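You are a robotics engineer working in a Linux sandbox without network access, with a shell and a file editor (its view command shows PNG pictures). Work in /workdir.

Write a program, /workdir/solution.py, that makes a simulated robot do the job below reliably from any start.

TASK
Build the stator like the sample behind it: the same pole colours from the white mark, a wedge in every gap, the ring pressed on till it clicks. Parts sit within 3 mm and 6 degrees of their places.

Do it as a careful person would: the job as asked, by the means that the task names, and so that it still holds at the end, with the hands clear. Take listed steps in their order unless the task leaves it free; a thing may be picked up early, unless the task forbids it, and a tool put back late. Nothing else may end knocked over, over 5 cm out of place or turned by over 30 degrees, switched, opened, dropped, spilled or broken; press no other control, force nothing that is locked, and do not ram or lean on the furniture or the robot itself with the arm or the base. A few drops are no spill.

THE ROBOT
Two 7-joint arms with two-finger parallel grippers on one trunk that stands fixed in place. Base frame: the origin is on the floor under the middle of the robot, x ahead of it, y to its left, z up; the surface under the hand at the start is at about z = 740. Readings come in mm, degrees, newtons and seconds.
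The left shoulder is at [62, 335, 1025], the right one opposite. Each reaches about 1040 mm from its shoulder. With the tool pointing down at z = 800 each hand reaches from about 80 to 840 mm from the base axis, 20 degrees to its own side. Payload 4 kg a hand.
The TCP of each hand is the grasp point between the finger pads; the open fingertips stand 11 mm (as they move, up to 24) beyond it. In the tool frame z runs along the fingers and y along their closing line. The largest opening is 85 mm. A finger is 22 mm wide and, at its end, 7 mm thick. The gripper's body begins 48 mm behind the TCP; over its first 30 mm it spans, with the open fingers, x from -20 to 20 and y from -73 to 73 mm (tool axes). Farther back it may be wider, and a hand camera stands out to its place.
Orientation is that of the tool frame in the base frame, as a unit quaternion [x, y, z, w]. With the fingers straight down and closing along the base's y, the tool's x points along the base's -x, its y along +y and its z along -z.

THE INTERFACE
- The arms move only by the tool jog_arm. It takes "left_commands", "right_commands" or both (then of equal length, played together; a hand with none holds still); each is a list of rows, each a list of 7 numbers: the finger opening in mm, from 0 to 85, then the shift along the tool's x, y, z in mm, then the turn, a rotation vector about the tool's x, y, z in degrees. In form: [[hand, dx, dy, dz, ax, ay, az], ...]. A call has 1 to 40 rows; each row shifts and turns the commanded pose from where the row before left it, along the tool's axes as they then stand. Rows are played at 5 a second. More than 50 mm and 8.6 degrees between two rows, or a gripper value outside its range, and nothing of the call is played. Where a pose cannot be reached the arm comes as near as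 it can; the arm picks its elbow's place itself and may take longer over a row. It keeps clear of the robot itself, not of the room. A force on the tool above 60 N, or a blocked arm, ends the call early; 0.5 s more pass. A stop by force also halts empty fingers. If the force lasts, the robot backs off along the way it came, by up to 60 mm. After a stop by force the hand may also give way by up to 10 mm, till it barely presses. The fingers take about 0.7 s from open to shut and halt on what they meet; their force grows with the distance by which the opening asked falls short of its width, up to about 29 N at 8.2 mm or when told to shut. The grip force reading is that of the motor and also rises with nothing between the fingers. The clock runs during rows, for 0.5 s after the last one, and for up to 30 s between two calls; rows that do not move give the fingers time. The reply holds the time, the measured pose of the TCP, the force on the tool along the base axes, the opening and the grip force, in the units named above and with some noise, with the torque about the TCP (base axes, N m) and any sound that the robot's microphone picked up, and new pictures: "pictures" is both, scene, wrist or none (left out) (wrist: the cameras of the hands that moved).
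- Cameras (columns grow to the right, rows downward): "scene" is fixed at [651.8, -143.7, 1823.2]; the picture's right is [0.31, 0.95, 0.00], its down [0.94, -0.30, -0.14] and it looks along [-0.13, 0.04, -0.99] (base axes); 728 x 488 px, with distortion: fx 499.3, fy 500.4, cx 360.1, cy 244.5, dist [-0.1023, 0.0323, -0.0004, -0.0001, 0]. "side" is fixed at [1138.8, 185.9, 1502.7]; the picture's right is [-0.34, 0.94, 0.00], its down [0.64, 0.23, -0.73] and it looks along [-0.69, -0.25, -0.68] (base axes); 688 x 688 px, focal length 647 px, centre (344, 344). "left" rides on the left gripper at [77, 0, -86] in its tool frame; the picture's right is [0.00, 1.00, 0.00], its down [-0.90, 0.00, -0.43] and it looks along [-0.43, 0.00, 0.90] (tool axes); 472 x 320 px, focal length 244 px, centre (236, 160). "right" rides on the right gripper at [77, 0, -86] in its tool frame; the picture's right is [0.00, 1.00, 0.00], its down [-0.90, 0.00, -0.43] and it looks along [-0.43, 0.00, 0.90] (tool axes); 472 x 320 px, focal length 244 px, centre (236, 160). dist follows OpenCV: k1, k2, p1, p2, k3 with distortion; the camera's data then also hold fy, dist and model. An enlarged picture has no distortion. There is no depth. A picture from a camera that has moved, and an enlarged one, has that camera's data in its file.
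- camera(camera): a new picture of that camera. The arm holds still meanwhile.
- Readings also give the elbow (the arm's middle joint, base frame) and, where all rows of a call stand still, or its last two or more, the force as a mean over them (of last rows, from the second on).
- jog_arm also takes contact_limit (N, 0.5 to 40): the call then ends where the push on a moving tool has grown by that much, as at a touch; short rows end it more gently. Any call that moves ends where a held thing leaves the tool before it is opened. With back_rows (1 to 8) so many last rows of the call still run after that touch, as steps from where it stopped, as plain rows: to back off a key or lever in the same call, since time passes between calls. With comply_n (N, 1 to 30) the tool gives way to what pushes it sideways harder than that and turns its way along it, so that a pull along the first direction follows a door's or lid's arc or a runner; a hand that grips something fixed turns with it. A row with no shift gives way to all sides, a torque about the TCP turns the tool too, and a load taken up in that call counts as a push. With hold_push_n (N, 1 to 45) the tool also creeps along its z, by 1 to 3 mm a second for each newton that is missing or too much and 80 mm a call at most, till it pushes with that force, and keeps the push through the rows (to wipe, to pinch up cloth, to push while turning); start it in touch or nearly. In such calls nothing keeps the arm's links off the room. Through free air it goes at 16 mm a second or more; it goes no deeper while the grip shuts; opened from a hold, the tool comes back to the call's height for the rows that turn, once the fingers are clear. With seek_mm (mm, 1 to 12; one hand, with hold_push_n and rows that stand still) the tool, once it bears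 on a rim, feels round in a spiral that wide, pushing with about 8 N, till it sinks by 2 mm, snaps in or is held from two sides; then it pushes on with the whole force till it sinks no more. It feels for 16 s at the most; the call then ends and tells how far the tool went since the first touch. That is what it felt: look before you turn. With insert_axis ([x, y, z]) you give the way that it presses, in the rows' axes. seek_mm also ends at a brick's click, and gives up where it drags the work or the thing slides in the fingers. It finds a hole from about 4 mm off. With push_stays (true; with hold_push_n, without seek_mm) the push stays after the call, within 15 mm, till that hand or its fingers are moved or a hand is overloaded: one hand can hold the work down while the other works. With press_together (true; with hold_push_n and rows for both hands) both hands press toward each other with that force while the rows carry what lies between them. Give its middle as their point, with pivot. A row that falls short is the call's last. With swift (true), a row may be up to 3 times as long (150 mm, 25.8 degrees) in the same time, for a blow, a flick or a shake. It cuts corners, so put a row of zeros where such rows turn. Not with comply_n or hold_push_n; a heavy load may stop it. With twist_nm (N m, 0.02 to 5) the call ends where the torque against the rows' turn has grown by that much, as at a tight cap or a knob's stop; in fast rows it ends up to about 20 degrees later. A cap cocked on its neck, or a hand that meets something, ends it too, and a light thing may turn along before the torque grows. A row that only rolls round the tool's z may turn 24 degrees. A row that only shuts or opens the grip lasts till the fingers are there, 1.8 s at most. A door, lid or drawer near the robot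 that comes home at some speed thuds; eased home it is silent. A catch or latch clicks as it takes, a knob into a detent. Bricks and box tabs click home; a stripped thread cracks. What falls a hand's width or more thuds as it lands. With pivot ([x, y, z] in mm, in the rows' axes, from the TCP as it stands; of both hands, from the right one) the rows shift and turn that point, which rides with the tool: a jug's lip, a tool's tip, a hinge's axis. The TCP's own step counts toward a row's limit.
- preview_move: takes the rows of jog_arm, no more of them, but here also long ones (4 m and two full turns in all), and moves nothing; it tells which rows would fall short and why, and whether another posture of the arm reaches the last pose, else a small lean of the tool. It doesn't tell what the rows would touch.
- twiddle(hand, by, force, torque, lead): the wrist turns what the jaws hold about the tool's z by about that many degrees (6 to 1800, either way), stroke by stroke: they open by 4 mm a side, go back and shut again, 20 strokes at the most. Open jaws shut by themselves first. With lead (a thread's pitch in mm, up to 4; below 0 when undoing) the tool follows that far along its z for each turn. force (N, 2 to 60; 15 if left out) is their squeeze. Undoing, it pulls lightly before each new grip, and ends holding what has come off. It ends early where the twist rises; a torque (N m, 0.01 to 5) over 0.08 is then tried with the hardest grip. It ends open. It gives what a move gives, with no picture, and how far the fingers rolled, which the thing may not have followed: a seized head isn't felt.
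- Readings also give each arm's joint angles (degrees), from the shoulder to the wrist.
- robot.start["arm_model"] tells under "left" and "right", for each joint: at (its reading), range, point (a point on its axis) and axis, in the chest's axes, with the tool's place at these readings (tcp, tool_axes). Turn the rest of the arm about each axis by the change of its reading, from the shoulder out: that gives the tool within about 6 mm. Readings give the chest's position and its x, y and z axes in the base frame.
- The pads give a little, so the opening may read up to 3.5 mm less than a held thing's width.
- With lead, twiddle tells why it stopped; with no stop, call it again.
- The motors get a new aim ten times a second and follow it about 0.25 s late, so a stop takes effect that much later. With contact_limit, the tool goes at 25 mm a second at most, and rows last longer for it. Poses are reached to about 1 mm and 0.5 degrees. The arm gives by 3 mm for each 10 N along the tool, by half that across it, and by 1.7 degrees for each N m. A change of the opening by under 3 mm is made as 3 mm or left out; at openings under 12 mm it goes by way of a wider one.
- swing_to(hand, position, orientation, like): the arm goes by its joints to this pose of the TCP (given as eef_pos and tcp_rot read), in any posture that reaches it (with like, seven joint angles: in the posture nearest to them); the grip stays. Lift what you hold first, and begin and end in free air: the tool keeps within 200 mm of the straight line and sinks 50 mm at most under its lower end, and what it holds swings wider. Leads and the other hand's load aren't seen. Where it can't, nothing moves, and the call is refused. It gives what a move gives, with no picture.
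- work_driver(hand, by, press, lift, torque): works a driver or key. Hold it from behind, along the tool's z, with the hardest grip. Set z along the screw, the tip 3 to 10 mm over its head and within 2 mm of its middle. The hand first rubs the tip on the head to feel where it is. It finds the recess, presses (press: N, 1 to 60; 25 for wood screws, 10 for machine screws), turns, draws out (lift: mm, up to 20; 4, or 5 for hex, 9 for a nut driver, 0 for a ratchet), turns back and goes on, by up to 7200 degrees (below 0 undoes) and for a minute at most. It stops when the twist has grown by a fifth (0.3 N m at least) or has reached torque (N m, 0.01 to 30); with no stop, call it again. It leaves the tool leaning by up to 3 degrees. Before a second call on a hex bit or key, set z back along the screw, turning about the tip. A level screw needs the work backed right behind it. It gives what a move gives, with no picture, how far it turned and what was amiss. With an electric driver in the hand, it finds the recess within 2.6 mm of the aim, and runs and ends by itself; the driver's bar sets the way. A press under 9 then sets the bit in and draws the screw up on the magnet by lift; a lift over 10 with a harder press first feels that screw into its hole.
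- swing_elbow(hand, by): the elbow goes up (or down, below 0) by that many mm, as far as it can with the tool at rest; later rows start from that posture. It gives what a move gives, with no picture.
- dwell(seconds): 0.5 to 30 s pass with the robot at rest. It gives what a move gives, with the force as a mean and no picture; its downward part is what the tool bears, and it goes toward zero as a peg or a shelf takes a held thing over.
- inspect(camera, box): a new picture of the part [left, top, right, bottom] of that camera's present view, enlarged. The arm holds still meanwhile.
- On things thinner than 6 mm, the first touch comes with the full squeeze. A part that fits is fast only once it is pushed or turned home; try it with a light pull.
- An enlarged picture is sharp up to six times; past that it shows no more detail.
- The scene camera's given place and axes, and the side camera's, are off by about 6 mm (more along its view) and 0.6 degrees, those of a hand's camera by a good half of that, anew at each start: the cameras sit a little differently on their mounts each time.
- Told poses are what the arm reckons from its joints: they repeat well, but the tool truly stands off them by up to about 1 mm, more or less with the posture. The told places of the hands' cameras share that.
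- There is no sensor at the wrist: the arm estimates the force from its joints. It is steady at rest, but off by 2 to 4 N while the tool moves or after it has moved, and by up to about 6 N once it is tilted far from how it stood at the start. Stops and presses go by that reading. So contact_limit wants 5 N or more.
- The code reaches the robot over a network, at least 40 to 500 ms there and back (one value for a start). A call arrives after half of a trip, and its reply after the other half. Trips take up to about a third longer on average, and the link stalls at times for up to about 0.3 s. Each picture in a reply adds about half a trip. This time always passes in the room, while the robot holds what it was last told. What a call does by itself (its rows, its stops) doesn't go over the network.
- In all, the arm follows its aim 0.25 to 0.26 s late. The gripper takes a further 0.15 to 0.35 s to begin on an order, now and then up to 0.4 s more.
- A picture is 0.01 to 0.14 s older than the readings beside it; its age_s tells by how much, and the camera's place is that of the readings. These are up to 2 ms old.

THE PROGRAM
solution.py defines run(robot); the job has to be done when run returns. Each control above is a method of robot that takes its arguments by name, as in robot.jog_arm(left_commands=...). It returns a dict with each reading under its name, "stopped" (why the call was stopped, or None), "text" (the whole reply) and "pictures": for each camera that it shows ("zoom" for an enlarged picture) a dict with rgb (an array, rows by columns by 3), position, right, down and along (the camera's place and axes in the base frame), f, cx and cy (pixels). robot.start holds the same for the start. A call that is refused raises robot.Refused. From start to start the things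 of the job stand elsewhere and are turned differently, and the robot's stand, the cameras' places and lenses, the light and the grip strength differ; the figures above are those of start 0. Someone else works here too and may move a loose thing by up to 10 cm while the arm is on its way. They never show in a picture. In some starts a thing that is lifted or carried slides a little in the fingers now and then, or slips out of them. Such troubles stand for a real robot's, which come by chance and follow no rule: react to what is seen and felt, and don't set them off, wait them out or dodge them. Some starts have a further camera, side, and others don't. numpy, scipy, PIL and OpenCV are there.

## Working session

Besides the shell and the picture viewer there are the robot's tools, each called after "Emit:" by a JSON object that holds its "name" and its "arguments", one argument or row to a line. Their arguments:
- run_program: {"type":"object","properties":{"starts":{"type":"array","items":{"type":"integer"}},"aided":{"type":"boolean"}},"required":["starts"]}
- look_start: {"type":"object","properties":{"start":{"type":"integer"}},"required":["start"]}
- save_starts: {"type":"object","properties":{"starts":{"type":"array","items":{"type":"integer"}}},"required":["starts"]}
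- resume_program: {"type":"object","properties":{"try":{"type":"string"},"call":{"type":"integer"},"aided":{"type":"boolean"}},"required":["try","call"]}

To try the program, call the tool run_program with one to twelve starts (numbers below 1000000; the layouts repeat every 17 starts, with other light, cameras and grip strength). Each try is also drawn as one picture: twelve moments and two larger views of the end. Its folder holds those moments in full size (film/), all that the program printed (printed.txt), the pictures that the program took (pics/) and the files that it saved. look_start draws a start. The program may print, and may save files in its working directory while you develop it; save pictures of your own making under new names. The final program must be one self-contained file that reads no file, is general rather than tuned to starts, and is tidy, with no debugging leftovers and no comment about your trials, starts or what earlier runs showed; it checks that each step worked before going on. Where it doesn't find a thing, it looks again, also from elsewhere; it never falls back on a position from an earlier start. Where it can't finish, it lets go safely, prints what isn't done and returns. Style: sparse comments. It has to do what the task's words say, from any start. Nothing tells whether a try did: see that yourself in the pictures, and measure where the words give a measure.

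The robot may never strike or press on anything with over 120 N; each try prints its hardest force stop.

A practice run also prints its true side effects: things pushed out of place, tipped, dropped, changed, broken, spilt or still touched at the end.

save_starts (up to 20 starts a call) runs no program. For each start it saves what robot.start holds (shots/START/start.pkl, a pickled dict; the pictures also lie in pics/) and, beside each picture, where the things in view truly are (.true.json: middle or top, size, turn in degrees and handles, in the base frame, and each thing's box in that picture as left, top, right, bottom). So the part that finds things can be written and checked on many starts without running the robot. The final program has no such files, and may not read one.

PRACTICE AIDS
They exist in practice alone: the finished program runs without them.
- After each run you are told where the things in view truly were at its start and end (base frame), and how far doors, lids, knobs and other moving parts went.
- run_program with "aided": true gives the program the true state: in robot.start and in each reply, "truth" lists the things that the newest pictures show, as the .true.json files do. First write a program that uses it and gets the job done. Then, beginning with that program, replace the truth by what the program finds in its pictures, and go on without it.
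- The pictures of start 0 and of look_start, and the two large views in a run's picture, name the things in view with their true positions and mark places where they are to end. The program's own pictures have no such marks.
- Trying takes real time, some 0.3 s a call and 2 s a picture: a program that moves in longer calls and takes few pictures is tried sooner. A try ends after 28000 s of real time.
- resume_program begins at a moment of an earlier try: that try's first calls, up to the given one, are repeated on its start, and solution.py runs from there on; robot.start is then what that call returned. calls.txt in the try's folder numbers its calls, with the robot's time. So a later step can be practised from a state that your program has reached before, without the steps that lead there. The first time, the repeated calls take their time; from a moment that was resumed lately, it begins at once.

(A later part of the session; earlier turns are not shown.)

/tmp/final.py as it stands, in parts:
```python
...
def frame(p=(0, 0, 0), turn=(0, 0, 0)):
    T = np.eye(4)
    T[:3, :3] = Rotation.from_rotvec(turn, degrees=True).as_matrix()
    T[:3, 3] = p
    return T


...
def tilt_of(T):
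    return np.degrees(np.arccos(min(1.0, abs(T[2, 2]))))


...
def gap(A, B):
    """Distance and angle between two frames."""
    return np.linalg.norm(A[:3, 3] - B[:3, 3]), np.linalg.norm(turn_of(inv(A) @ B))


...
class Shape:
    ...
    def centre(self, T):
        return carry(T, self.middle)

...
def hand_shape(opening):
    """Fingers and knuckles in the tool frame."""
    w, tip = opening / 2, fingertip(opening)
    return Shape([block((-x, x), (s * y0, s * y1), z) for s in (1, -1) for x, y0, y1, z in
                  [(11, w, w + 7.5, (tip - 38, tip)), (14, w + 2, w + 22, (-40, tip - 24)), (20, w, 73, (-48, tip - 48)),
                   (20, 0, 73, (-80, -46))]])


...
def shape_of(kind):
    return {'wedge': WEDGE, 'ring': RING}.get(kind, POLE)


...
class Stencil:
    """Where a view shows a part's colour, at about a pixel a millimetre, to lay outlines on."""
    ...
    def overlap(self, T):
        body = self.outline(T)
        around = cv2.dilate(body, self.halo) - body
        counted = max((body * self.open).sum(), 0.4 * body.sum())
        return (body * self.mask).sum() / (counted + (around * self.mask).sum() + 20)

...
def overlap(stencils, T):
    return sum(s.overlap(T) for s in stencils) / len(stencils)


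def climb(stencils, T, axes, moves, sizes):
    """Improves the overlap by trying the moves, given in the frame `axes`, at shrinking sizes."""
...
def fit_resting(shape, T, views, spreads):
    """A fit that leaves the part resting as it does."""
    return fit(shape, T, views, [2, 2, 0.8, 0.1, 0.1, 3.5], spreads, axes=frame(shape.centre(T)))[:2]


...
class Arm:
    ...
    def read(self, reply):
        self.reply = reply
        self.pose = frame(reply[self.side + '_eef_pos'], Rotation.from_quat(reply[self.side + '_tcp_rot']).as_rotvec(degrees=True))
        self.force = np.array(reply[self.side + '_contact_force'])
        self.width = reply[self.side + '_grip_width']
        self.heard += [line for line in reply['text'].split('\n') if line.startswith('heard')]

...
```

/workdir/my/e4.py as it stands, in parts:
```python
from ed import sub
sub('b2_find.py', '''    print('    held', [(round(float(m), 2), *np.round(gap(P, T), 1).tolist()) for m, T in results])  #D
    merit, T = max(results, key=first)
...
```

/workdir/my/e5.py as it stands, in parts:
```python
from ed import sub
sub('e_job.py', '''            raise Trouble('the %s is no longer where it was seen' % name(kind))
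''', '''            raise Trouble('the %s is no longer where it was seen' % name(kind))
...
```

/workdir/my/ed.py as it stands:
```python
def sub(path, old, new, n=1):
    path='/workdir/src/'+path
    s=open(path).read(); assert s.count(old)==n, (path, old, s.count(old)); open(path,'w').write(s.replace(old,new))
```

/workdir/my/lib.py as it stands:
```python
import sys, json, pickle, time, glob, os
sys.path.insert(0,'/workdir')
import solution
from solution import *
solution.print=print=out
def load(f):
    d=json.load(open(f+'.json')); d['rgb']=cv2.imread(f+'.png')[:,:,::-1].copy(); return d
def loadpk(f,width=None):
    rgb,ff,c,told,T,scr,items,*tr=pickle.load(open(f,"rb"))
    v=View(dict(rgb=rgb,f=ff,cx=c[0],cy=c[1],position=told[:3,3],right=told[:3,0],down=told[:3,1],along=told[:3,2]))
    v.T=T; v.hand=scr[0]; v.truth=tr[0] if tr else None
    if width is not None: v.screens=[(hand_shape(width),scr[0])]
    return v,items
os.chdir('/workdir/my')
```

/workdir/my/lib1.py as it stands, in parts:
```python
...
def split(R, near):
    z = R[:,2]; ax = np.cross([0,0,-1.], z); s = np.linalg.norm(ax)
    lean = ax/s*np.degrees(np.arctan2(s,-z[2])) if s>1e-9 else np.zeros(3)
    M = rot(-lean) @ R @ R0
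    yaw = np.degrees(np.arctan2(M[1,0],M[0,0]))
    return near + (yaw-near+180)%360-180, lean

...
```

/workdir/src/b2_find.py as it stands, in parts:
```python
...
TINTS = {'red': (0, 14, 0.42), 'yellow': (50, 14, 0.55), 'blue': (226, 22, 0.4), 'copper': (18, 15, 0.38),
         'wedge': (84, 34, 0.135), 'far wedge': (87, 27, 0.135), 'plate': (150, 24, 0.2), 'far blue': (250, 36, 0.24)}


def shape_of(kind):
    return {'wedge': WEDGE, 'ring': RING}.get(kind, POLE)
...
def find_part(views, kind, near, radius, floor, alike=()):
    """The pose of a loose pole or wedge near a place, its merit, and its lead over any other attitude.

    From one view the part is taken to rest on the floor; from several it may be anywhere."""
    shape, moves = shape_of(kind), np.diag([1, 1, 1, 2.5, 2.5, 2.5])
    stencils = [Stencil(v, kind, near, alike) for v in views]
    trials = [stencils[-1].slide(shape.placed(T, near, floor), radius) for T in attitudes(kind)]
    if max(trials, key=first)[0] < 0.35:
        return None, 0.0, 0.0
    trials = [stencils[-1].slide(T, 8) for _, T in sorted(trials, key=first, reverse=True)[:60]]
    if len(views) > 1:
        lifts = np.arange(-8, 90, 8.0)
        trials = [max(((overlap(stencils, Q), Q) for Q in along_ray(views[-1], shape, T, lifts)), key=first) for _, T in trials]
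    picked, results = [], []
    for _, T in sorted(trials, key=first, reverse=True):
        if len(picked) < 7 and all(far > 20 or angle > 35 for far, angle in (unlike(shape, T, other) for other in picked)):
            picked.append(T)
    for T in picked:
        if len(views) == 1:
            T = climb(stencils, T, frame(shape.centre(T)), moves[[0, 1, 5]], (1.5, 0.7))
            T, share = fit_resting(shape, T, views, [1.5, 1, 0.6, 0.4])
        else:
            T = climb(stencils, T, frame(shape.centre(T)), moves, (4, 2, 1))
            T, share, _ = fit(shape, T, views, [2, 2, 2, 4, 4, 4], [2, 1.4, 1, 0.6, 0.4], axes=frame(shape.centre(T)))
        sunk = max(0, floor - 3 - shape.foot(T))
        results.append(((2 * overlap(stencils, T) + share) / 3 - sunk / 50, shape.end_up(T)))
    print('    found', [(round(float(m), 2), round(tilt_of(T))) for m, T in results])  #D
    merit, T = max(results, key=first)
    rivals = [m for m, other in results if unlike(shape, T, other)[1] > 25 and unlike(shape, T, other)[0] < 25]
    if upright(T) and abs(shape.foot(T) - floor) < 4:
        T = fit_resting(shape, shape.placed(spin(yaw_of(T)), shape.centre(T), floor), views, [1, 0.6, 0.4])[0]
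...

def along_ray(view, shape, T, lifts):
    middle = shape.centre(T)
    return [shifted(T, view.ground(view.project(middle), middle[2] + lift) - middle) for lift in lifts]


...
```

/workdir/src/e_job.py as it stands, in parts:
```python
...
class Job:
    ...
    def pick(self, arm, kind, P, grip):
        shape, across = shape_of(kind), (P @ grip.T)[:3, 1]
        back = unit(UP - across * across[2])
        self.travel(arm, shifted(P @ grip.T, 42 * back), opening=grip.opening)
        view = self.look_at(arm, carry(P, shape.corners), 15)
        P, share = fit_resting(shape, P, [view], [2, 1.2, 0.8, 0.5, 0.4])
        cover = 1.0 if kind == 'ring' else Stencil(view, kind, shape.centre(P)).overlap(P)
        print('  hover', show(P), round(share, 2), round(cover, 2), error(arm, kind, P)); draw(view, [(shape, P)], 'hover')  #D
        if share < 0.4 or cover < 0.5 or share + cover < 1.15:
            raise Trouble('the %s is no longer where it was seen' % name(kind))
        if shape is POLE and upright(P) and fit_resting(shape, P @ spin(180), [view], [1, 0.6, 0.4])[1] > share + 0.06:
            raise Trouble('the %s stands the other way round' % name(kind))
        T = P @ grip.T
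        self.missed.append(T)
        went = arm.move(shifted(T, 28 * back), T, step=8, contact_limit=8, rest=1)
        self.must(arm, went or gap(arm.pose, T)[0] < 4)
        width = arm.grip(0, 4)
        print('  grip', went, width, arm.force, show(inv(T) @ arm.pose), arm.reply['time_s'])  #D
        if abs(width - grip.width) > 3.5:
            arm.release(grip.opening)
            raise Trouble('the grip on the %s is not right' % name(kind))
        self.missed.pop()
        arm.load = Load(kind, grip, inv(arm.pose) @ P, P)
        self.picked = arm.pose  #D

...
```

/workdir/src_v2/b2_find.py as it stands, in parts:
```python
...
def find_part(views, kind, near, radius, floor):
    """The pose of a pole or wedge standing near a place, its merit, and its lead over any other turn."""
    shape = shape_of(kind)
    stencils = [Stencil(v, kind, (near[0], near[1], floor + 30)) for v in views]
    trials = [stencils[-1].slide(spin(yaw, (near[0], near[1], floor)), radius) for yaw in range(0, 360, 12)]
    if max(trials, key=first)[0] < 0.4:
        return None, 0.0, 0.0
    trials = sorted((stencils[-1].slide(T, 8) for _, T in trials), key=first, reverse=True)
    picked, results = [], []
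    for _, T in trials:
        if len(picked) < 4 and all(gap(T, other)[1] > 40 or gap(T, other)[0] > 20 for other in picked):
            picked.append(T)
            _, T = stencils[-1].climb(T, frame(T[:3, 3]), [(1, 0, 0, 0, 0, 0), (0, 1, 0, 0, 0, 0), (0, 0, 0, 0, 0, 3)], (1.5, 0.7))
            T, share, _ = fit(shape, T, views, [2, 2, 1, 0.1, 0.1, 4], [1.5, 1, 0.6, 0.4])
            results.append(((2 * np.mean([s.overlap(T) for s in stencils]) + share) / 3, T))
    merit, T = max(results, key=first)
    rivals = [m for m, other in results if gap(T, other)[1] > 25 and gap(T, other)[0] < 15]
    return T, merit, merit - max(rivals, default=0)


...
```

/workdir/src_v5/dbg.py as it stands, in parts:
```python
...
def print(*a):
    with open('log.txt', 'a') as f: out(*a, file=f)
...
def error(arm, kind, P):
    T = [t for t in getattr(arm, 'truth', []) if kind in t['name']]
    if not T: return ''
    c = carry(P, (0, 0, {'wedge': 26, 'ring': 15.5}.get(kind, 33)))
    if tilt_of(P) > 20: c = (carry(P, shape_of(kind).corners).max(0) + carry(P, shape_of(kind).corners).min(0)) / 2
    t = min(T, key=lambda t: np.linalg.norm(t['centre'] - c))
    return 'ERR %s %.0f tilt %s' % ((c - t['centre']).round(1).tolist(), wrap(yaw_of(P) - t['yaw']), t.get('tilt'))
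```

View /workdir/my/m1.jpg

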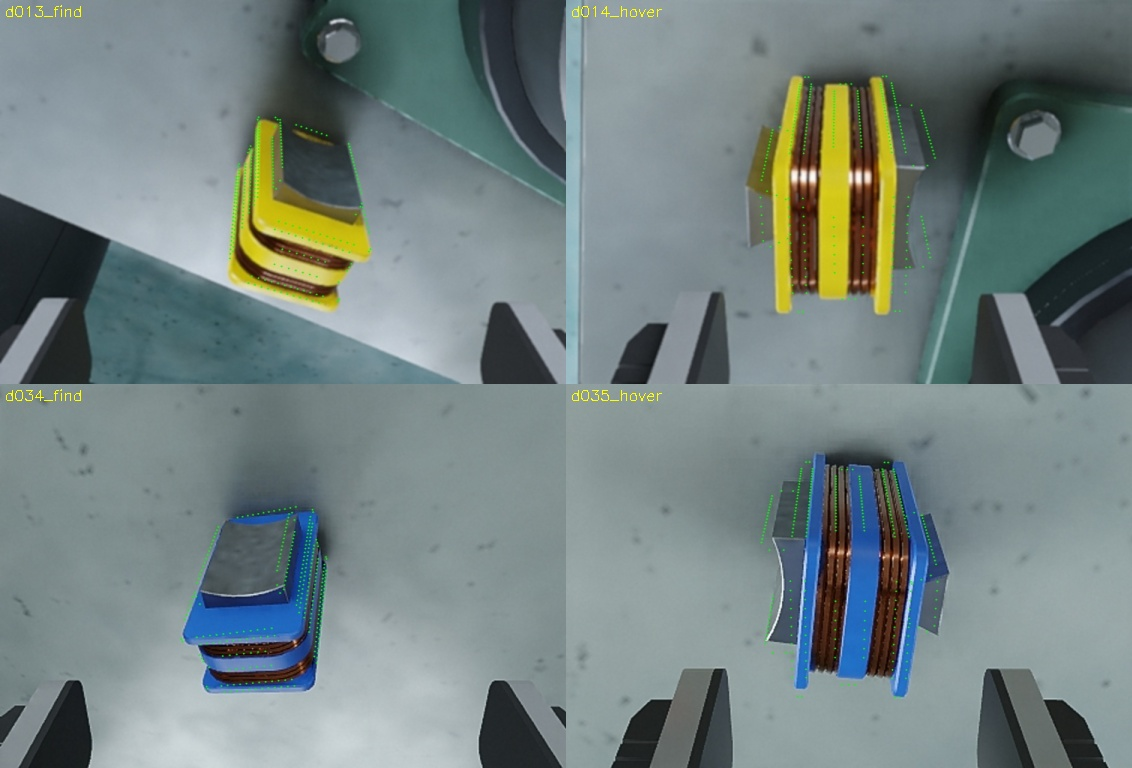

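```bash
cd /workdir/my; cat > t29.py <<'EOF'
from lib import *
import re
solution.print=lambda *a:None
rows=[]
for run in sorted(glob.glob('../runs/02[2-9]_*')):
    if not os.path.exists(run+'/log.txt'): continue
    kind=None
    L=open(run+'/log.txt').read().split('\n')
    for i,l in enumerate(L):
        m=re.match(r'(\w+) to -?\d+ by',l)
        if m: kind=m[1]
        m=re.match(r'\s+-> (\d+) hover',l)
        if m and kind!='ring':
            f=f'{run}/d{int(m[1]):03d}_hover.pkl'
            share,cover=map(float,re.search(r'\] (\S+) (\S+)',L[i-1]).groups())
            if share+cover>1.62: continue
            v,items=loadpk(f)
            if not isinstance(v.truth,dict): continue
            v.screens=[(hand_shape(v.truth['width']),v.hand)]
            P=items[0]; shape=shape_of(kind)
            st=Stencil(v,kind,shape.centre(P))
            Q=climb([st],P,frame(shape.centre(P)),np.diag([1,1,1,2.5,2.5,2.5])[[0,1,5]],(1.5,0.7))
            Q,s=fit_resting(shape,Q,[v],[1.5,1,0.6,0.4])
            class A: truth=v.truth['truth']
            print(f[8:-10].ljust(20),kind.ljust(6),round(tilt_of(P)),share,cover,error(A,kind,P)[4:],'|',round(s,2),round(st.overlap(Q),2),error(A,kind,Q)[4:],np.round(gap(P,Q),1))
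EOF
export OMP_NUM_THREADS=1; time python t29.py
```

```text
022_start0/d041      wedge  0 0.69 0.92 [0.3, 0.6, -0.2] -1 tilt 0 | 0.69 0.92 [0.3, 0.6, -0.2] -2 tilt 0 [0.1 0.2]
022_start16/d035     blue   0 0.59 0.72 [0.7, 2.1, 0.2] 5 tilt 0 | 0.98 0.86 [0.6, -0.1, 0.4] 0 tilt 0 [2.3 5.1]
022_start17/d014     yellow 0 0.6 0.71 [2.6, 0.8, -0.6] 0 tilt 0 | 0.98 0.81 [0.3, 0.0, -0.4] 0 tilt 0 [2.4 0.1]
022_start17/d041     wedge  0 0.7 0.92 [-0.1, 0.6, -0.3] -2 tilt 0 | 0.71 0.93 [-0.1, 0.5, -0.3] -3 tilt 0 [0.1 1.8]
022_start2/d011      red    0 0.68 0.77 [2.7, 2.3, 0.4] 0 tilt 0 | 0.98 0.91 [1.2, 0.1, 0.8] 1 tilt 0 [2.7 0.4]
022_start6/d036      wedge  0 0.66 0.93 [0.7, 0.1, -0.5] -2 tilt 0 | 0.69 0.93 [0.9, 0.2, -0.5] -1 tilt 0 [0.2 1.7]
022_start6/d046      wedge  0 0.7 0.92 [1.2, 0.7, -0.3] -0 tilt 0 | 0.7 0.92 [1.2, 0.7, -0.4] -0 tilt 0 [0.1 0.3]
022_start6/d050      wedge  0 0.7 0.92 [0.9, 0.2, -0.3] -2 tilt 0 | 0.68 0.93 [0.9, 0.3, -0.3] -3 tilt 0 [0.1 0.8]
024_start39/d023     yellow 0 0.65 0.75 [2.4, 2.0, -0.0] -0 tilt 0 | 0.99 0.9 [0.3, 0.7, 0.3] -0 tilt 0 [2.5 0.1]
024_start43/d060     wedge  0 0.71 0.89 [-0.5, -0.2, -0.0] -0 tilt 0 | 0.71 0.89 [-0.6, -0.2, 0.0] -1 tilt 0 [0.1 0.3]
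024_start43/d064     wedge  0 0.66 0.94 [0.3, -0.3, 0.3] 1 tilt 0 | 0.67 0.94 [0.2, -0.3, 0.2] 3 tilt 0 [0.1 2.2]
024_start46/d062     wedge  90 0.65 0.88 [-0.0, -1.2, -1.9] 0 tilt 90 | 0.65 0.88 [0.1, -1.5, -1.8] 0 tilt 90 [0.3 0. ]
024_start48/d033     blue   0 0.75 0.86 [1.1, 0.2, 0.7] 1 tilt 0 | 0.93 0.88 [1.1, 0.7, 0.8] -0 tilt 0 [0.5 1.1]
024_start48/d059     wedge  0 0.68 0.92 [-0.1, 0.3, 0.5] 1 tilt 0 | 0.68 0.92 [-0.1, 0.3, 0.5] 1 tilt 0 [0.  0.3]
024_start56/d042     wedge  0 0.66 0.93 [-0.6, 0.0, 0.6] -0 tilt 0 | 0.67 0.93 [-0.6, 0.0, 0.6] -1 tilt 0 [0. 0.]
025_start51/d108     wedge  85 0.57 0.8 [-0.9, -0.5, 1.6] -0 tilt 90 | 0.6 0.8 [-2.2, -0.4, 1.4] -1 tilt 90 [1.3 0.7]
025_start51/d120     wedge  90 0.84 0.52 [-2.6, 3.1, -1.0] 1 tilt 90 | 0.74 0.53 [-2.3, 2.8, -1.3] 0 tilt 90 [0.8 0.8]
025_start51/d185     wedge  89 0.93 0.52 [-2.0, 3.0, -1.2] 1 tilt 90 | 0.93 0.52 [-1.8, 3.1, -1.4] 1 tilt 90 [0.3 0. ]
025_start58/d042     yellow 90 0.78 0.84 [1.3, 1.3, 0.0] -2 tilt 90 | 0.99 0.93 [0.6, 0.6, 0.3] -0 tilt 90 [1.7 1.5]
025_start58/d084     wedge  90 0.66 0.84 [-0.5, -0.5, -2.7] -1 tilt 90 | 0.67 0.85 [0.2, -1.2, -2.7] 0 tilt 90 [1.  0.9]
025_start58/d107     wedge  90 0.7 0.81 [0.0, 1.0, -1.7] -179 tilt 90 | 0.69 0.82 [1.1, 0.4, -1.6] -180 tilt 90 [1.2 0.2]
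025_start59/d043     yellow 90 0.26 0.07 [-38.6, -32.7, 1.6] 3 tilt 90 | 0.3 0.33 [-25.7, -18.9, 1.5] 17 tilt 90 [14.8 13.1]
025_start59/d105     wedge  0 0.7 0.9 [0.7, 0.1, 1.1] -1 tilt 0 | 0.69 0.91 [0.7, 0.2, 1.0] -3 tilt 0 [0.1 1.6]
025_start61/d034     yellow 90 0.89 0.7 [1.7, 0.9, -0.3] 111 tilt 90 | 0.87 0.7 [1.7, 0.8, -0.1] 112 tilt 90 [0.2 0.1]
025_start61/d129     wedge  90 0.97 0.53 [4.6, 0.1, -1.0] 1 tilt 90 | 0.98 0.54 [4.6, 0.6, -1.2] 1 tilt 90 [0.6 0. ]
025_start61/d142     wedge  89 0.59 0.71 [0.7, 0.6, -1.7] -105 tilt 90 | 0.57 0.72 [1.6, 1.2, -1.6] -106 tilt 90 [1.2 0.8]
025_start61/d154     wedge  85 0.57 0.91 [2.2, -0.2, 2.5] -2 tilt 90 | 0.61 0.9 [2.3, -0.4, 2.4] -3 tilt 90 [0.3 1.1]
025_start63/d017     blue   90 0.81 0.67 [0.7, 0.3, -0.4] 125 tilt 90 | 0.83 0.67 [0.1, -0.2, 0.2] 125 tilt 90 [0.9 0.3]
025_start63/d059     blue   0 0.78 0.84 [0.6, -0.0, 0.3] -0 tilt 180 | 0.95 0.85 [1.3, 0.1, 0.3] -0 tilt 180 [0.7 0.1]
025_start63/d085     wedge  88 0.85 0.68 [0.1, -3.6, -1.0] -4 tilt 90 | 0.85 0.68 [1.2, -3.4, -1.3] -4 tilt 90 [1.2 0.2]
025_start67/d016     blue   90 0.12 0.0 [-17.2, -58.4, -0.7] -2 tilt 90 | 0.12 0.0 [-17.0, -58.4, -0.7] -2 tilt 90 [0.3 0.4]
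025_start67/d092     wedge  0 0.7 0.92 [-0.1, 0.0, -0.6] -1 tilt 0 | 0.69 0.93 [-0.1, 0.0, -0.6] -1 tilt 0 [0.1 0.2]
027_start75/d082     wedge  0 0.71 0.91 [0.3, -0.4, -0.2] -0 tilt 0 | 0.72 0.91 [0.3, -0.4, -0.2] -0 tilt 0 [0.  0.1]
027_start77/d039     yellow 89 0.74 0.56 [1.3, 0.6, 1.3] 174 tilt 90 | 0.95 0.57 [2.4, 1.2, 1.1] 173 tilt 90 [1.2 0. ]
027_start78/d006     blue   0 0.58 0.77 [-1.7, 0.8, 0.0] -10 tilt 0 | 0.99 0.89 [-0.4, 0.1, 0.2] -1 tilt 0 [1.4 9.6]
027_start80/d121     wedge  61 0.6 0.81 [-2.5, 2.1, 2.6] -144 tilt 121 | 0.58 0.83 [-2.5, 1.1, 2.6] -144 tilt 121 [1.  0.6]
027_start80/d136     wedge  86 0.67 0.81 [-0.2, 0.2, 4.9] 1 tilt 90 | 0.66 0.82 [-0.2, 0.3, 4.9] 2 tilt 90 [0.2 0.7]
027_start80/d151     wedge  90 0.73 0.82 [-0.7, 0.1, 3.2] 1 tilt 90 | 0.74 0.82 [-0.7, 0.1, 3.2] 1 tilt 90 [0. 0.]
027_start80/d155     wedge  61 0.82 0.8 [-1.5, 1.9, 1.6] 2 tilt 120 | 0.83 0.8 [-1.6, 1.8, 1.7] 2 tilt 120 [0.1 0. ]
027_start80/d158     wedge  87 0.68 0.84 [-0.4, 0.9, 6.2] 16 tilt 90 | 0.71 0.84 [0.1, 0.7, 6.2] 16 tilt 90 [0.6 0.1]
027_start81/d037     yellow 89 0.78 0.77 [-0.4, -0.9, 1.6] 42 tilt 90 | 0.77 0.77 [-0.4, -0.9, 1.6] 42 tilt 90 [0.1 0. ]
027_start81/d065     blue   19 0.57 0.62 [-5.4, -6.8, 0.1] -2 tilt 46 | 0.53 0.61 [-4.0, -7.2, 0.2] -1 tilt 46 [1.6 0.9]
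027_start81/d102     wedge  0 0.7 0.91 [0.6, -1.3, -0.3] 1 tilt 0 | 0.7 0.91 [0.6, -1.3, -0.3] 1 tilt 0 [0.1 0.5]
027_start83/d053     red    61 0.96 0.63 [0.0, -1.6, 1.6] 1 tilt 63 | 0.57 0.58 [2.6, 6.4, 1.4] -0 tilt 63 [8.5 0.9]
028_start87/d050     wedge  0 0.69 0.93 [0.5, 0.0, -0.1] -1 tilt 0 | 0.74 0.93 [0.5, 0.0, -0.1] -2 tilt 0 [0.  0.6]
028_start99/d021     yellow 88 0.7 0.89 [1.6, 1.0, -0.6] -157 tilt 90 | 0.77 0.89 [1.9, 1.5, -0.2] -157 tilt 90 [0.7 0. ]
029_start1003/d014   yellow 0 0.48 0.71  | 0.94 0.88  [3.  1.9]
029_start1003/d051   wedge  0 0.78 0.83  | 0.78 0.84  [0.1 0.6]
029_start1004/d022   yellow 0 0.73 0.87  | 0.77 0.89  [0.6 1. ]
029_start1004/d052   wedge  0 0.67 0.92  | 0.71 0.93  [0.1 1.9]
029_start1006/d007   blue   0 0.18 0.0  | 0.2 0.27  [18.9  0.8]
029_start1007/d051   blue   88 0.6 0.81  | 0.85 0.9  [5.1 0.6]
029_start1007/d076   wedge  0 0.68 0.93  | 0.69 0.93  [0.1 0.4]
real	0m11.213s
user	0m10.391s
sys	0m0.675s
```

```bash
cd /workdir/my; cat > e6.py <<'EOF'
from ed import sub
sub('b2_find.py', '''def along_ray(view, shape, T, lifts):''', '''def find_again(view, kind, P):
    """The pose of a part that was seen at P, the share of its edges met, and its overlap."""
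    shape, spreads = shape_of(kind), [2, 1.2, 0.8, 0.5, 0.4]
    if kind == 'ring':
        return *fit_resting(shape, P, [view], spreads), 1.0
    stencil = Stencil(view, kind, shape.centre(P))
    fits = [fit_resting(shape, T, [view], spreads) for T in (P, climb([stencil], P, frame(shape.centre(P)), LEVEL_MOVES, (1.5, 0.7)))]
    return max(((T, share, stencil.overlap(T)) for T, share in fits), key=lambda result: result[1] + result[2])


def along_ray(view, shape, T, lifts):''')
sub('b2_find.py', "shape, moves = shape_of(kind), np.diag([1, 1, 1, 2.5, 2.5, 2.5])\n", "shape = shape_of(kind)\n")
sub('b2_find.py', "moves[[0, 1, 5]], (1.5, 0.7))", "LEVEL_MOVES, (1.5, 0.7))")
sub('b2_find.py', "frame(shape.centre(T)), moves, (4, 2, 1))", "frame(shape.centre(T)), MOVES, (4, 2, 1))")
sub('b2_find.py', """'far blue': (250, 36, 0.24)}
""", """'far blue': (250, 36, 0.24)}
MOVES = np.diag([1, 1, 1, 2.5, 2.5, 2.5])
LEVEL_MOVES = MOVES[[0, 1, 5]]
""")
sub('e_job.py', '''        P, share = fit_resting(shape, P, [view], [2, 1.2, 0.8, 0.5, 0.4])
        cover = 1.0 if kind == 'ring' else Stencil(view, kind, shape.centre(P)).overlap(P)
''', '''        P, share, cover = find_again(view, kind, P)
''')
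EOF
python e6.py; cd ..; ./build.sh
```

```text
(no output)
```

Emit:
{"name": "run_program", "arguments": {
  "starts": [1010,1011,1012,1013,1014,1015,1016,1017,1018,1019,1020,1021]
}}

```text
start 1010: the program ran to its end; ended at 717 s after 322 calls; force stops 0; side effects: none; picture: runs/030_start1010/film.png
truly, at the start (base frame, mm): red pole middle [690.0, 261.0, 773.0], turned -84.0 degrees; coil wedge middle [482.0, -185.0, 766.0], turned -119.0 degrees; yellow pole middle [562.0, 126.0, 773.0], turned 29.0 degrees; coil wedge middle [535.0, -228.0, 766.0], turned -61.0 degrees; blue pole middle [556.0, 376.0, 773.0], turned -167.0 degrees; coil wedge middle [612.0, -413.0, 766.0], turned -93.0 degrees; red pole middle [650.0, 369.0, 773.0], turned 59.0 degrees; coil wedge middle [578.0, -136.0, 766.0], turned -7.0 degrees; yellow pole middle [697.0, 157.0, 773.0], turned -94.0 degrees; coil wedge middle [603.0, -272.0, 766.0], turned 73.0 degrees; blue pole middle [519.0, 256.0, 773.0], turned 174.0 degrees; coil wedge middle [526.0, -348.0, 766.0], turned -22.0 degrees; locking ring middle [748.0, -246.0, 756.0], turned -105.0 degrees
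truly, at the end (base frame, mm): red pole middle [607.0, -20.0, 787.0], turned 180.0 degrees; coil wedge middle [608.0, -47.0, 780.0], turned -149.0 degrees; yellow pole middle [632.0, -61.0, 787.0], turned -120.0 degrees; coil wedge middle [701.0, -47.0, 780.0], turned -29.0 degrees; blue pole middle [631.0, 21.0, 787.0], turned 120.0 degrees; coil wedge middle [609.0, 6.0, 780.0], turned 150.0 degrees; red pole middle [702.0, -20.0, 787.0], turned -1.0 degrees; coil wedge middle [655.0, 34.0, 780.0], turned 91.0 degrees; yellow pole middle [679.0, 22.0, 787.0], turned 59.0 degrees; coil wedge middle [702.0, 7.0, 780.0], turned 30.0 degrees; blue pole middle [678.0, -61.0, 787.0], turned -59.0 degrees; coil wedge middle [655.0, -74.0, 780.0], turned -90.0 degrees; locking ring middle [655.0, -20.0, 817.0], turned -90.0 degrees
Done: poles and wedges are seated and the ring has clicked. ['284 red pole slipped out of ', '560 wedge slipped out of the'] 4

start 1011: the program ran to its end; ended at 643 s after 262 calls; force stops 0; side effects: none; picture: runs/030_start1011/film.png
truly, at the start (base frame, mm): red pole middle [674.0, 134.0, 773.0], turned 130.0 degrees; coil wedge middle [477.0, -192.0, 766.0], turned -77.0 degrees; yellow pole middle [392.0, 27.0, 773.0], turned -4.0 degrees; coil wedge middle [397.0, -249.0, 766.0], turned -71.0 degrees; blue pole middle [494.0, 285.0, 773.0], turned 92.0 degrees; coil wedge middle [437.0, -413.0, 766.0], turned 173.0 degrees; red pole middle [716.0, 280.0, 773.0], turned 98.0 degrees; coil wedge middle [561.0, -184.0, 766.0], turned -12.0 degrees; yellow pole middle [570.0, 56.0, 773.0], turned -73.0 degrees; coil wedge middle [529.0, -245.0, 766.0], turned 62.0 degrees; blue pole middle [480.0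, 165.0, 773.0], turned -168.0 degrees; coil wedge middle [523.0, -327.0, 766.0], turned -101.0 degrees; locking ring middle [681.0, -339.0, 756.0], turned -61.0 degrees
truly, at the end (base frame, mm): red pole middle [603.0, -70.0, 787.0], turned 1.0 degrees; coil wedge middle [601.0, -97.0, 780.0], turned -29.0 degrees; yellow pole middle [531.0, -111.0, 787.0], turned -120.0 degrees; coil wedge middle [508.0, -97.0, 780.0], turned -150.0 degrees; blue pole middle [579.0, -111.0, 787.0], turned -60.0 degrees; coil wedge middle [555.0, -124.0, 780.0], turned -90.0 degrees; red pole middle [507.0, -70.0, 787.0], turned -180.0 degrees; coil wedge middle [509.0, -43.0, 780.0], turned 150.0 degrees; yellow pole middle [579.0, -29.0, 787.0], turned 61.0 degrees; coil wedge middle [555.0, -17.0, 780.0], turned 91.0 degrees; blue pole middle [531.0, -29.0, 787.0], turned 120.0 degrees; coil wedge middle [601.0, -43.0, 780.0], turned 32.0 degrees; locking ring middle [555.0, -70.0, 817.0], turned 90.0 degrees
Done: poles and wedges are seated and the ring has clicked. [] 0

start 1012: the program ran to its end; ended at 579 s after 260 calls; force stops 0; side effects: none; picture: runs/030_start1012/film.png
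truly, at the start (base frame, mm): red pole middle [711.0, 107.0, 773.0], turned -120.0 degrees; coil wedge middle [451.0, -185.0, 766.0], turned -152.0 degrees; yellow pole middle [630.0, 182.0, 773.0], turned 4.0 degrees; coil wedge middle [590.0, -283.0, 766.0], turned -36.0 degrees; blue pole middle [444.0, 307.0, 773.0], turned 166.0 degrees; coil wedge middle [473.0, -370.0, 766.0], turned 164.0 degrees; red pole middle [595.0, 331.0, 773.0], turned 44.0 degrees; coil wedge middle [505.0, -258.0, 766.0], turned -38.0 degrees; yellow pole middle [644.0, 119.0, 773.0], turned -92.0 degrees; coil wedge middle [604.0, -373.0, 766.0], turned 89.0 degrees; blue pole middle [447.0, 89.0, 773.0], turned -168.0 degrees; coil wedge middle [615.0, -426.0, 766.0], turned 41.0 degrees; locking ring middle [750.0, -281.0, 756.0], turned -56.0 degrees
truly, at the end (base frame, mm): red pole middle [557.0, -71.0, 787.0], turned 179.0 degrees; coil wedge middle [605.0, -124.0, 780.0], turned -90.0 degrees; yellow pole middle [581.0, -111.0, 787.0], turned -120.0 degrees; coil wedge middle [652.0, -43.0, 780.0], turned 31.0 degrees; blue pole middle [581.0, -29.0, 787.0], turned 120.0 degrees; coil wedge middle [559.0, -97.0, 780.0], turned -151.0 degrees; red pole middle [652.0, -70.0, 787.0], turned 1.0 degrees; coil wedge middle [651.0, -97.0, 780.0], turned -29.0 degrees; yellow pole middle [629.0, -29.0, 787.0], turned 60.0 degrees; coil wedge middle [605.0, -17.0, 780.0], turned 91.0 degrees; blue pole middle [629.0, -111.0, 787.0], turned -60.0 degrees; coil wedge middle [559.0, -44.0, 780.0], turned 150.0 degrees; locking ring middle [605.0, -70.0, 817.0], turned 91.0 degrees
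Done: poles and wedges are seated and the ring has clicked. [] 0

start 1013: the program ran to its end; ended at 641 s after 275 calls; force stops 0; side effects: none; picture: runs/030_start1013/film.png
truly, at the start (base frame, mm): red pole middle [781.0, 257.0, 773.0], turned -24.0 degrees; coil wedge middle [538.0, -201.0, 766.0], turned -114.0 degrees; yellow pole middle [509.0, 158.0, 773.0], turned 37.0 degrees; coil wedge middle [491.0, -251.0, 766.0], turned 86.0 degrees; blue pole middle [515.0, 269.0, 773.0], turned -15.0 degrees; coil wedge middle [603.0, -401.0, 766.0], turned -153.0 degrees; red pole middle [647.0, 323.0, 773.0], turned 59.0 degrees; coil wedge middle [575.0, -130.0, 766.0], turned -18.0 degrees; yellow pole middle [666.0, 173.0, 773.0], turned 162.0 degrees; coil wedge middle [586.0, -267.0, 766.0], turned -68.0 degrees; blue pole middle [649.0, 248.0, 773.0], turned -176.0 degrees; coil wedge middle [540.0, -341.0, 766.0], turned 97.0 degrees; locking ring middle [753.0, -208.0, 756.0], turned -59.0 degrees
truly, at the end (base frame, mm): red pole middle [608.0, -20.0, 787.0], turned -180.0 degrees; coil wedge middle [701.0, -47.0, 780.0], turned -29.0 degrees; yellow pole middle [632.0, -61.0, 787.0], turned -120.0 degrees; coil wedge middle [608.0, -47.0, 780.0], turned -150.0 degrees; blue pole middle [678.0, -61.0, 787.0], turned -59.0 degrees; coil wedge middle [655.0, 34.0, 780.0], turned 89.0 degrees; red pole middle [703.0, -20.0, 787.0], turned 0.0 degrees; coil wedge middle [608.0, 7.0, 780.0], turned 150.0 degrees; yellow pole middle [679.0, 21.0, 787.0], turned 60.0 degrees; coil wedge middle [702.0, 7.0, 780.0], turned 30.0 degrees; blue pole middle [631.0, 21.0, 787.0], turned 120.0 degrees; coil wedge middle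 [655.0, -74.0, 780.0], turned -90.0 degrees; locking ring middle [655.0, -20.0, 817.0], turned 90.0 degrees
Done: poles and wedges are seated and the ring has clicked. ['137 red pole is no longer wh'] 1

start 1014: the program ran to its end; ended at 1057 s after 449 calls; force stops 0; side effects: none; picture: runs/030_start1014/film.png
truly, at the start (base frame, mm): red pole middle [689.0, 185.0, 773.0], turned -82.0 degrees; coil wedge middle [493.0, -130.0, 766.0], turned -83.0 degrees; yellow pole middle [546.0, 128.0, 773.0], turned 31.0 degrees; coil wedge middle [539.0, -339.0, 766.0], turned -25.0 degrees; blue pole middle [520.0, 227.0, 773.0], turned 173.0 degrees; coil wedge middle [516.0, -398.0, 766.0], turned -151.0 degrees; red pole middle [714.0, 247.0, 773.0], turned -18.0 degrees; coil wedge middle [508.0, -248.0, 766.0], turned -10.0 degrees; yellow pole middle [744.0, 51.0, 773.0], turned -115.0 degrees; coil wedge middle [563.0, -215.0, 766.0], turned 100.0 degrees; blue pole middle [624.0, 210.0, 773.0], turned 42.0 degrees; coil wedge middle [716.0, -425.0, 766.0], turned -97.0 degrees; locking ring middle [715.0, -289.0, 756.0], turned -83.0 degrees
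truly, at the end (base frame, mm): red pole middle [607.0, -70.0, 787.0], turned 180.0 degrees; coil wedge middle [702.0, -97.0, 780.0], turned -30.0 degrees; yellow pole middle [631.0, -111.0, 787.0], turned -119.0 degrees; coil wedge middle [701.0, -43.0, 780.0], turned 29.0 degrees; blue pole middle [678.0, -111.0, 787.0], turned -59.0 degrees; coil wedge middle [608.0, -97.0, 780.0], turned -150.0 degrees; red pole middle [703.0, -70.0, 787.0], turned 0.0 degrees; coil wedge middle [655.0, -123.0, 780.0], turned -89.0 degrees; yellow pole middle [678.0, -29.0, 787.0], turned 59.0 degrees; coil wedge middle [655.0, -16.0, 780.0], turned 90.0 degrees; blue pole middle [632.0, -28.0, 787.0], turned 121.0 degrees; coil wedge middle [608.0, -43.0, 780.0], turned 150.0 degrees; locking ring middle [655.0, -70.0, 817.0], turned 90.0 degrees
Done: poles and wedges are seated and the ring has clicked. ['336 yellow pole slipped out ', '394 yellow pole is no longer', '435 blue pole slipped out of', '945 wedge slipped out of the'] 6

start 1015: the program ran to its end; ended at 175 s after 82 calls; force stops 0; side effects: none; picture: runs/030_start1015/film.png
truly, at the start (base frame, mm): red pole middle [671.0, 278.0, 773.0], turned -69.0 degrees; coil wedge middle [537.0, -159.0, 766.0], turned -62.0 degrees; yellow pole middle [400.0, 177.0, 773.0], turned 7.0 degrees; coil wedge middle [431.0, -267.0, 766.0], turned -22.0 degrees; blue pole middle [410.0, 270.0, 773.0], turned -146.0 degrees; coil wedge middle [551.0, -300.0, 766.0], turned 108.0 degrees; red pole middle [517.0, 203.0, 773.0], turned -12.0 degrees; coil wedge middle [473.0, -166.0, 766.0], turned -29.0 degrees; yellow pole middle [624.0, 187.0, 773.0], turned -81.0 degrees; coil wedge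 middle [410.0, -194.0, 766.0], turned 76.0 degrees; blue pole middle [601.0, 272.0, 773.0], turned 37.0 degrees; coil wedge middle [496.0, -318.0, 766.0], turned -128.0 degrees; locking ring middle [699.0, -206.0, 756.0], turned -69.0 degrees; sample stator middle [803.0, 32.0, 815.0], turned -85.0 degrees
truly, at the end (base frame, mm): red pole middle [671.0, 278.0, 773.0], turned -69.0 degrees; coil wedge middle [537.0, -159.0, 766.0], turned -62.0 degrees; yellow pole middle [400.0, 177.0, 773.0], turned 7.0 degrees; coil wedge middle [431.0, -267.0, 766.0], turned -22.0 degrees; blue pole middle [410.0, 270.0, 773.0], turned -146.0 degrees; coil wedge middle [551.0, -300.0, 766.0], turned 108.0 degrees; red pole middle [517.0, 203.0, 773.0], turned -12.0 degrees; coil wedge middle [473.0, -166.0, 766.0], turned -29.0 degrees; yellow pole middle [624.0, 187.0, 773.0], turned -81.0 degrees; coil wedge middle [410.0, -194.0, 766.0], turned 76.0 degrees; blue pole middle [601.0, 272.0, 773.0], turned 37.0 degrees; coil wedge middle [496.0, -318.0, 766.0], turned -128.0 degrees; locking ring middle [699.0, -206.0, 756.0], turned -69.0 degrees
STOPPED the housing could not be measured
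Not done: no part is fitted. ['the housing could not be measured', 'the housing could not be measured'] 2

start 1016: the program ran to its end; ended at 610 s after 262 calls; force stops 0; side effects: none; picture: runs/030_start1016/film.png
truly, at the start (base frame, mm): red pole middle [740.0, 278.0, 773.0], turned -76.0 degrees; coil wedge middle [542.0, -183.0, 766.0], turned -55.0 degrees; yellow pole middle [611.0, 193.0, 773.0], turned -4.0 degrees; coil wedge middle [490.0, -216.0, 766.0], turned -46.0 degrees; blue pole middle [622.0, 327.0, 773.0], turned -68.0 degrees; coil wedge middle [507.0, -313.0, 766.0], turned -52.0 degrees; red pole middle [806.0, 301.0, 773.0], turned 115.0 degrees; coil wedge middle [641.0, -212.0, 766.0], turned 0.0 degrees; yellow pole middle [699.0, 154.0, 773.0], turned 113.0 degrees; coil wedge middle [669.0, -314.0, 766.0], turned 120.0 degrees; blue pole middle [537.0, 126.0, 773.0], turned -172.0 degrees; coil wedge middle [545.0, -256.0, 766.0], turned -153.0 degrees; locking ring middle [798.0, -234.0, 756.0], turned -78.0 degrees
truly, at the end (base frame, mm): red pole middle [608.0, -20.0, 787.0], turned 180.0 degrees; coil wedge middle [701.0, 6.0, 780.0], turned 29.0 degrees; yellow pole middle [631.0, -61.0, 787.0], turned -120.0 degrees; coil wedge middle [609.0, -47.0, 780.0], turned -149.0 degrees; blue pole middle [631.0, 21.0, 787.0], turned 120.0 degrees; coil wedge middle [655.0, -74.0, 780.0], turned -90.0 degrees; red pole middle [703.0, -20.0, 787.0], turned 0.0 degrees; coil wedge middle [655.0, 34.0, 780.0], turned 90.0 degrees; yellow pole middle [679.0, 21.0, 787.0], turned 59.0 degrees; coil wedge middle [608.0, 7.0, 780.0], turned 151.0 degrees; blue pole middle [679.0, -62.0, 787.0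], turned -60.0 degrees; coil wedge middle [702.0, -47.0, 780.0], turned -30.0 degrees; locking ring middle [655.0, -20.0, 817.0], turned -90.0 degrees
Done: poles and wedges are seated and the ring has clicked. [] 0

start 1017: the program ran to its end; ended at 816 s after 354 calls; force stops 0; side effects: none; picture: runs/030_start1017/film.png
truly, at the start (base frame, mm): red pole middle [712.0, 163.0, 773.0], turned -51.0 degrees; coil wedge middle [515.0, -314.0, 766.0], turned -58.0 degrees; yellow pole middle [499.0, -15.0, 773.0], turned 24.0 degrees; coil wedge middle [508.0, -393.0, 766.0], turned -20.0 degrees; blue pole middle [500.0, 153.0, 773.0], turned -162.0 degrees; coil wedge middle [597.0, -500.0, 766.0], turned 167.0 degrees; red pole middle [666.0, 228.0, 773.0], turned 102.0 degrees; coil wedge middle [649.0, -322.0, 766.0], turned -106.0 degrees; yellow pole middle [602.0, 75.0, 773.0], turned -55.0 degrees; coil wedge middle [565.0, -351.0, 766.0], turned 116.0 degrees; blue pole middle [530.0, 63.0, 773.0], turned -174.0 degrees; coil wedge middle [673.0, -407.0, 766.0], turned 76.0 degrees; locking ring middle [849.0, -299.0, 756.0], turned -44.0 degrees
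truly, at the end (base frame, mm): red pole middle [607.0, -120.0, 787.0], turned -180.0 degrees; coil wedge middle [655.0, -173.0, 780.0], turned -89.0 degrees; yellow pole middle [631.0, -161.0, 787.0], turned -119.0 degrees; coil wedge middle [609.0, -147.0, 780.0], turned -149.0 degrees; blue pole middle [631.0, -79.0, 787.0], turned 120.0 degrees; coil wedge middle [701.0, -93.0, 780.0], turned 30.0 degrees; red pole middle [702.0, -120.0, 787.0], turned -1.0 degrees; coil wedge middle [655.0, -66.0, 780.0], turned 90.0 degrees; yellow pole middle [679.0, -79.0, 787.0], turned 60.0 degrees; coil wedge middle [702.0, -146.0, 780.0], turned -31.0 degrees; blue pole middle [679.0, -161.0, 787.0], turned -59.0 degrees; coil wedge middle [609.0, -93.0, 780.0], turned 150.0 degrees; locking ring middle [655.0, -120.0, 817.0], turned 90.0 degrees
Done: poles and wedges are seated and the ring has clicked. ['231 yellow pole slipped out ', '285 yellow pole slipped out '] 4

start 1018: the program ran to its end; ended at 701 s after 315 calls; force stops 0; side effects: none; picture: runs/030_start1018/film.png
truly, at the start (base frame, mm): red pole middle [710.0, 181.0, 773.0], turned -101.0 degrees; coil wedge middle [529.0, -260.0, 766.0], turned -85.0 degrees; yellow pole middle [605.0, 96.0, 773.0], turned 41.0 degrees; coil wedge middle [485.0, -332.0, 766.0], turned -57.0 degrees; blue pole middle [642.0, 187.0, 773.0], turned 173.0 degrees; coil wedge middle [638.0, -312.0, 766.0], turned -160.0 degrees; red pole middle [633.0, 320.0, 773.0], turned -131.0 degrees; coil wedge middle [583.0, -273.0, 766.0], turned -35.0 degrees; yellow pole middle [742.0, 110.0, 773.0], turned -97.0 degrees; coil wedge middle [555.0, -214.0, 766.0], turned 167.0 degrees;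 blue pole middle [526.0, 81.0, 773.0], turned 136.0 degrees; coil wedge middle [678.0, -396.0, 766.0], turned -120.0 degrees; locking ring middle [858.0, -294.0, 756.0], turned -50.0 degrees
truly, at the end (base frame, mm): red pole middle [608.0, -70.0, 787.0], turned -180.0 degrees; coil wedge middle [655.0, -124.0, 780.0], turned -89.0 degrees; yellow pole middle [631.0, -111.0, 787.0], turned -120.0 degrees; coil wedge middle [608.0, -97.0, 780.0], turned -150.0 degrees; blue pole middle [679.0, -111.0, 787.0], turned -61.0 degrees; coil wedge middle [654.0, -16.0, 780.0], turned 89.0 degrees; red pole middle [703.0, -70.0, 787.0], turned 0.0 degrees; coil wedge middle [701.0, -43.0, 780.0], turned 29.0 degrees; yellow pole middle [678.0, -29.0, 787.0], turned 60.0 degrees; coil wedge middle [702.0, -97.0, 780.0], turned -30.0 degrees; blue pole middle [631.0, -29.0, 787.0], turned 119.0 degrees; coil wedge middle [609.0, -43.0, 780.0], turned 150.0 degrees; locking ring middle [655.0, -70.0, 817.0], turned -90.0 degrees
Done: poles and wedges are seated and the ring has clicked. [] 0

start 1019: the program ran to its end; ended at 664 s after 300 calls; force stops 0; side effects: none; picture: runs/030_start1019/film.png
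truly, at the start (base frame, mm): red pole middle [692.0, 290.0, 773.0], turned -58.0 degrees; coil wedge middle [443.0, -65.0, 766.0], turned -122.0 degrees; yellow pole middle [493.0, 181.0, 773.0], turned 31.0 degrees; coil wedge middle [417.0, -127.0, 766.0], turned -39.0 degrees; blue pole middle [574.0, 315.0, 773.0], turned -140.0 degrees; coil wedge middle [414.0, -207.0, 766.0], turned 84.0 degrees; red pole middle [718.0, 368.0, 773.0], turned 100.0 degrees; coil wedge middle [582.0, -95.0, 766.0], turned -16.0 degrees; yellow pole middle [611.0, 162.0, 773.0], turned -105.0 degrees; coil wedge middle [547.0, -252.0, 766.0], turned 36.0 degrees; blue pole middle [489.0, 305.0, 773.0], turned -168.0 degrees; coil wedge middle [484.0, -205.0, 766.0], turned -128.0 degrees; locking ring middle [681.0, -238.0, 756.0], turned -166.0 degrees; sample stator middle [790.0, 31.0, 815.0], turned -126.0 degrees
truly, at the end (base frame, mm): red pole middle [603.0, 30.0, 787.0], turned 0.0 degrees; coil wedge middle [601.0, 57.0, 780.0], turned 30.0 degrees; yellow pole middle [531.0, -11.0, 787.0], turned -120.0 degrees; coil wedge middle [555.0, -24.0, 780.0], turned -90.0 degrees; blue pole middle [531.0, 71.0, 787.0], turned 119.0 degrees; coil wedge middle [508.0, 3.0, 780.0], turned -151.0 degrees; red pole middle [507.0, 29.0, 787.0], turned 179.0 degrees; coil wedge middle [508.0, 57.0, 780.0], turned 148.0 degrees; yellow pole middle [579.0, 71.0, 787.0], turned 60.0 degrees; coil wedge middle [555.0, 83.0, 780.0], turned 90.0 degrees; blue pole middle [579.0, -11.0, 787.0], turned -60.0 degrees; coil wedge middle [602.0, 3.0, 780.0], turned -30.0 degrees; locking ring middle [555.0, 30.0, 817.0], turned -89.0 degrees
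Done: poles and wedges are seated and the ring has clicked. ['374 grip on the blue pole is'] 1

start 1020: the program ran to its end; ended at 720 s after 303 calls; force stops 0; side effects: none; picture: runs/030_start1020/film.png
truly, at the start (base frame, mm): red pole middle [645.0, 89.0, 773.0], turned -60.0 degrees; coil wedge middle [383.0, -382.0, 766.0], turned -93.0 degrees; yellow pole middle [415.0, -97.0, 773.0], turned -172.0 degrees; coil wedge middle [414.0, -307.0, 766.0], turned -86.0 degrees; blue pole middle [412.0, 75.0, 773.0], turned 157.0 degrees; coil wedge middle [396.0, -506.0, 766.0], turned 164.0 degrees; red pole middle [628.0, 213.0, 773.0], turned 143.0 degrees; coil wedge middle [428.0, -370.0, 766.0], turned -9.0 degrees; yellow pole middle [507.0, -13.0, 773.0], turned 60.0 degrees; coil wedge middle [500.0, -286.0, 766.0], turned 76.0 degrees; blue pole middle [514.0, 109.0, 773.0], turned 163.0 degrees; coil wedge middle [496.0, -476.0, 766.0], turned -138.0 degrees; locking ring middle [693.0, -388.0, 756.0], turned -112.0 degrees
truly, at the end (base frame, mm): red pole middle [507.0, -170.0, 787.0], turned -179.0 degrees; coil wedge middle [509.0, -196.0, 780.0], turned -150.0 degrees; yellow pole middle [531.0, -211.0, 787.0], turned -120.0 degrees; coil wedge middle [555.0, -223.0, 780.0], turned -89.0 degrees; blue pole middle [579.0, -211.0, 787.0], turned -60.0 degrees; coil wedge middle [601.0, -144.0, 780.0], turned 31.0 degrees; red pole middle [603.0, -171.0, 787.0], turned 1.0 degrees; coil wedge middle [601.0, -197.0, 780.0], turned -29.0 degrees; yellow pole middle [579.0, -129.0, 787.0], turned 60.0 degrees; coil wedge middle [555.0, -117.0, 780.0], turned 90.0 degrees; blue pole middle [531.0, -128.0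, 787.0], turned 120.0 degrees; coil wedge middle [509.0, -143.0, 780.0], turned 151.0 degrees; locking ring middle [555.0, -170.0, 817.0], turned 90.0 degrees
Done: poles and wedges are seated and the ring has clicked. [] 0

start 1021: the program ran to its end; ended at 813 s after 311 calls; force stops 0; side effects: none; picture: runs/030_start1021/film.png
truly, at the start (base frame, mm): red pole middle [784.0, 124.0, 773.0], turned -62.0 degrees; coil wedge middle [639.0, -301.0, 766.0], turned 65.0 degrees; yellow pole middle [715.0, -49.0, 773.0], turned 40.0 degrees; coil wedge middle [491.0, -334.0, 766.0], turned -87.0 degrees; blue pole middle [489.0, 201.0, 773.0], turned 156.0 degrees; coil wedge middle [504.0, -433.0, 766.0], turned -141.0 degrees; red pole middle [629.0, 214.0, 773.0], turned 97.0 degrees; coil wedge middle [580.0, -314.0, 766.0], turned 8.0 degrees; yellow pole middle [781.0, -9.0, 773.0], turned -95.0 degrees; coil wedge middle [587.0, -401.0, 766.0], turned 62.0 degrees; blue pole middle [576.0, -23.0, 773.0], turned 161.0 degrees; coil wedge middle [606.0, -500.0, 766.0], turned -89.0 degrees; locking ring middle [741.0, -461.0, 756.0], turned 177.0 degrees
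truly, at the end (base frame, mm): red pole middle [702.0, -170.0, 787.0], turned 0.0 degrees; coil wedge middle [608.0, -143.0, 780.0], turned 150.0 degrees; yellow pole middle [631.0, -211.0, 787.0], turned -120.0 degrees; coil wedge middle [608.0, -197.0, 780.0], turned -151.0 degrees; blue pole middle [631.0, -128.0, 787.0], turned 120.0 degrees; coil wedge middle [655.0, -224.0, 780.0], turned -90.0 degrees; red pole middle [607.0, -170.0, 787.0], turned 180.0 degrees; coil wedge middle [702.0, -197.0, 780.0], turned -30.0 degrees; yellow pole middle [679.0, -129.0, 787.0], turned 60.0 degrees; coil wedge middle [701.0, -143.0, 780.0], turned 30.0 degrees; blue pole middle [678.0, -212.0, 787.0], turned -59.0 degrees; coil wedge middle [655.0, -116.0, 780.0], turned 90.0 degrees; locking ring middle [655.0, -170.0, 817.0], turned -89.0 degrees
Done: poles and wedges are seated and the ring has clicked. [] 0
```

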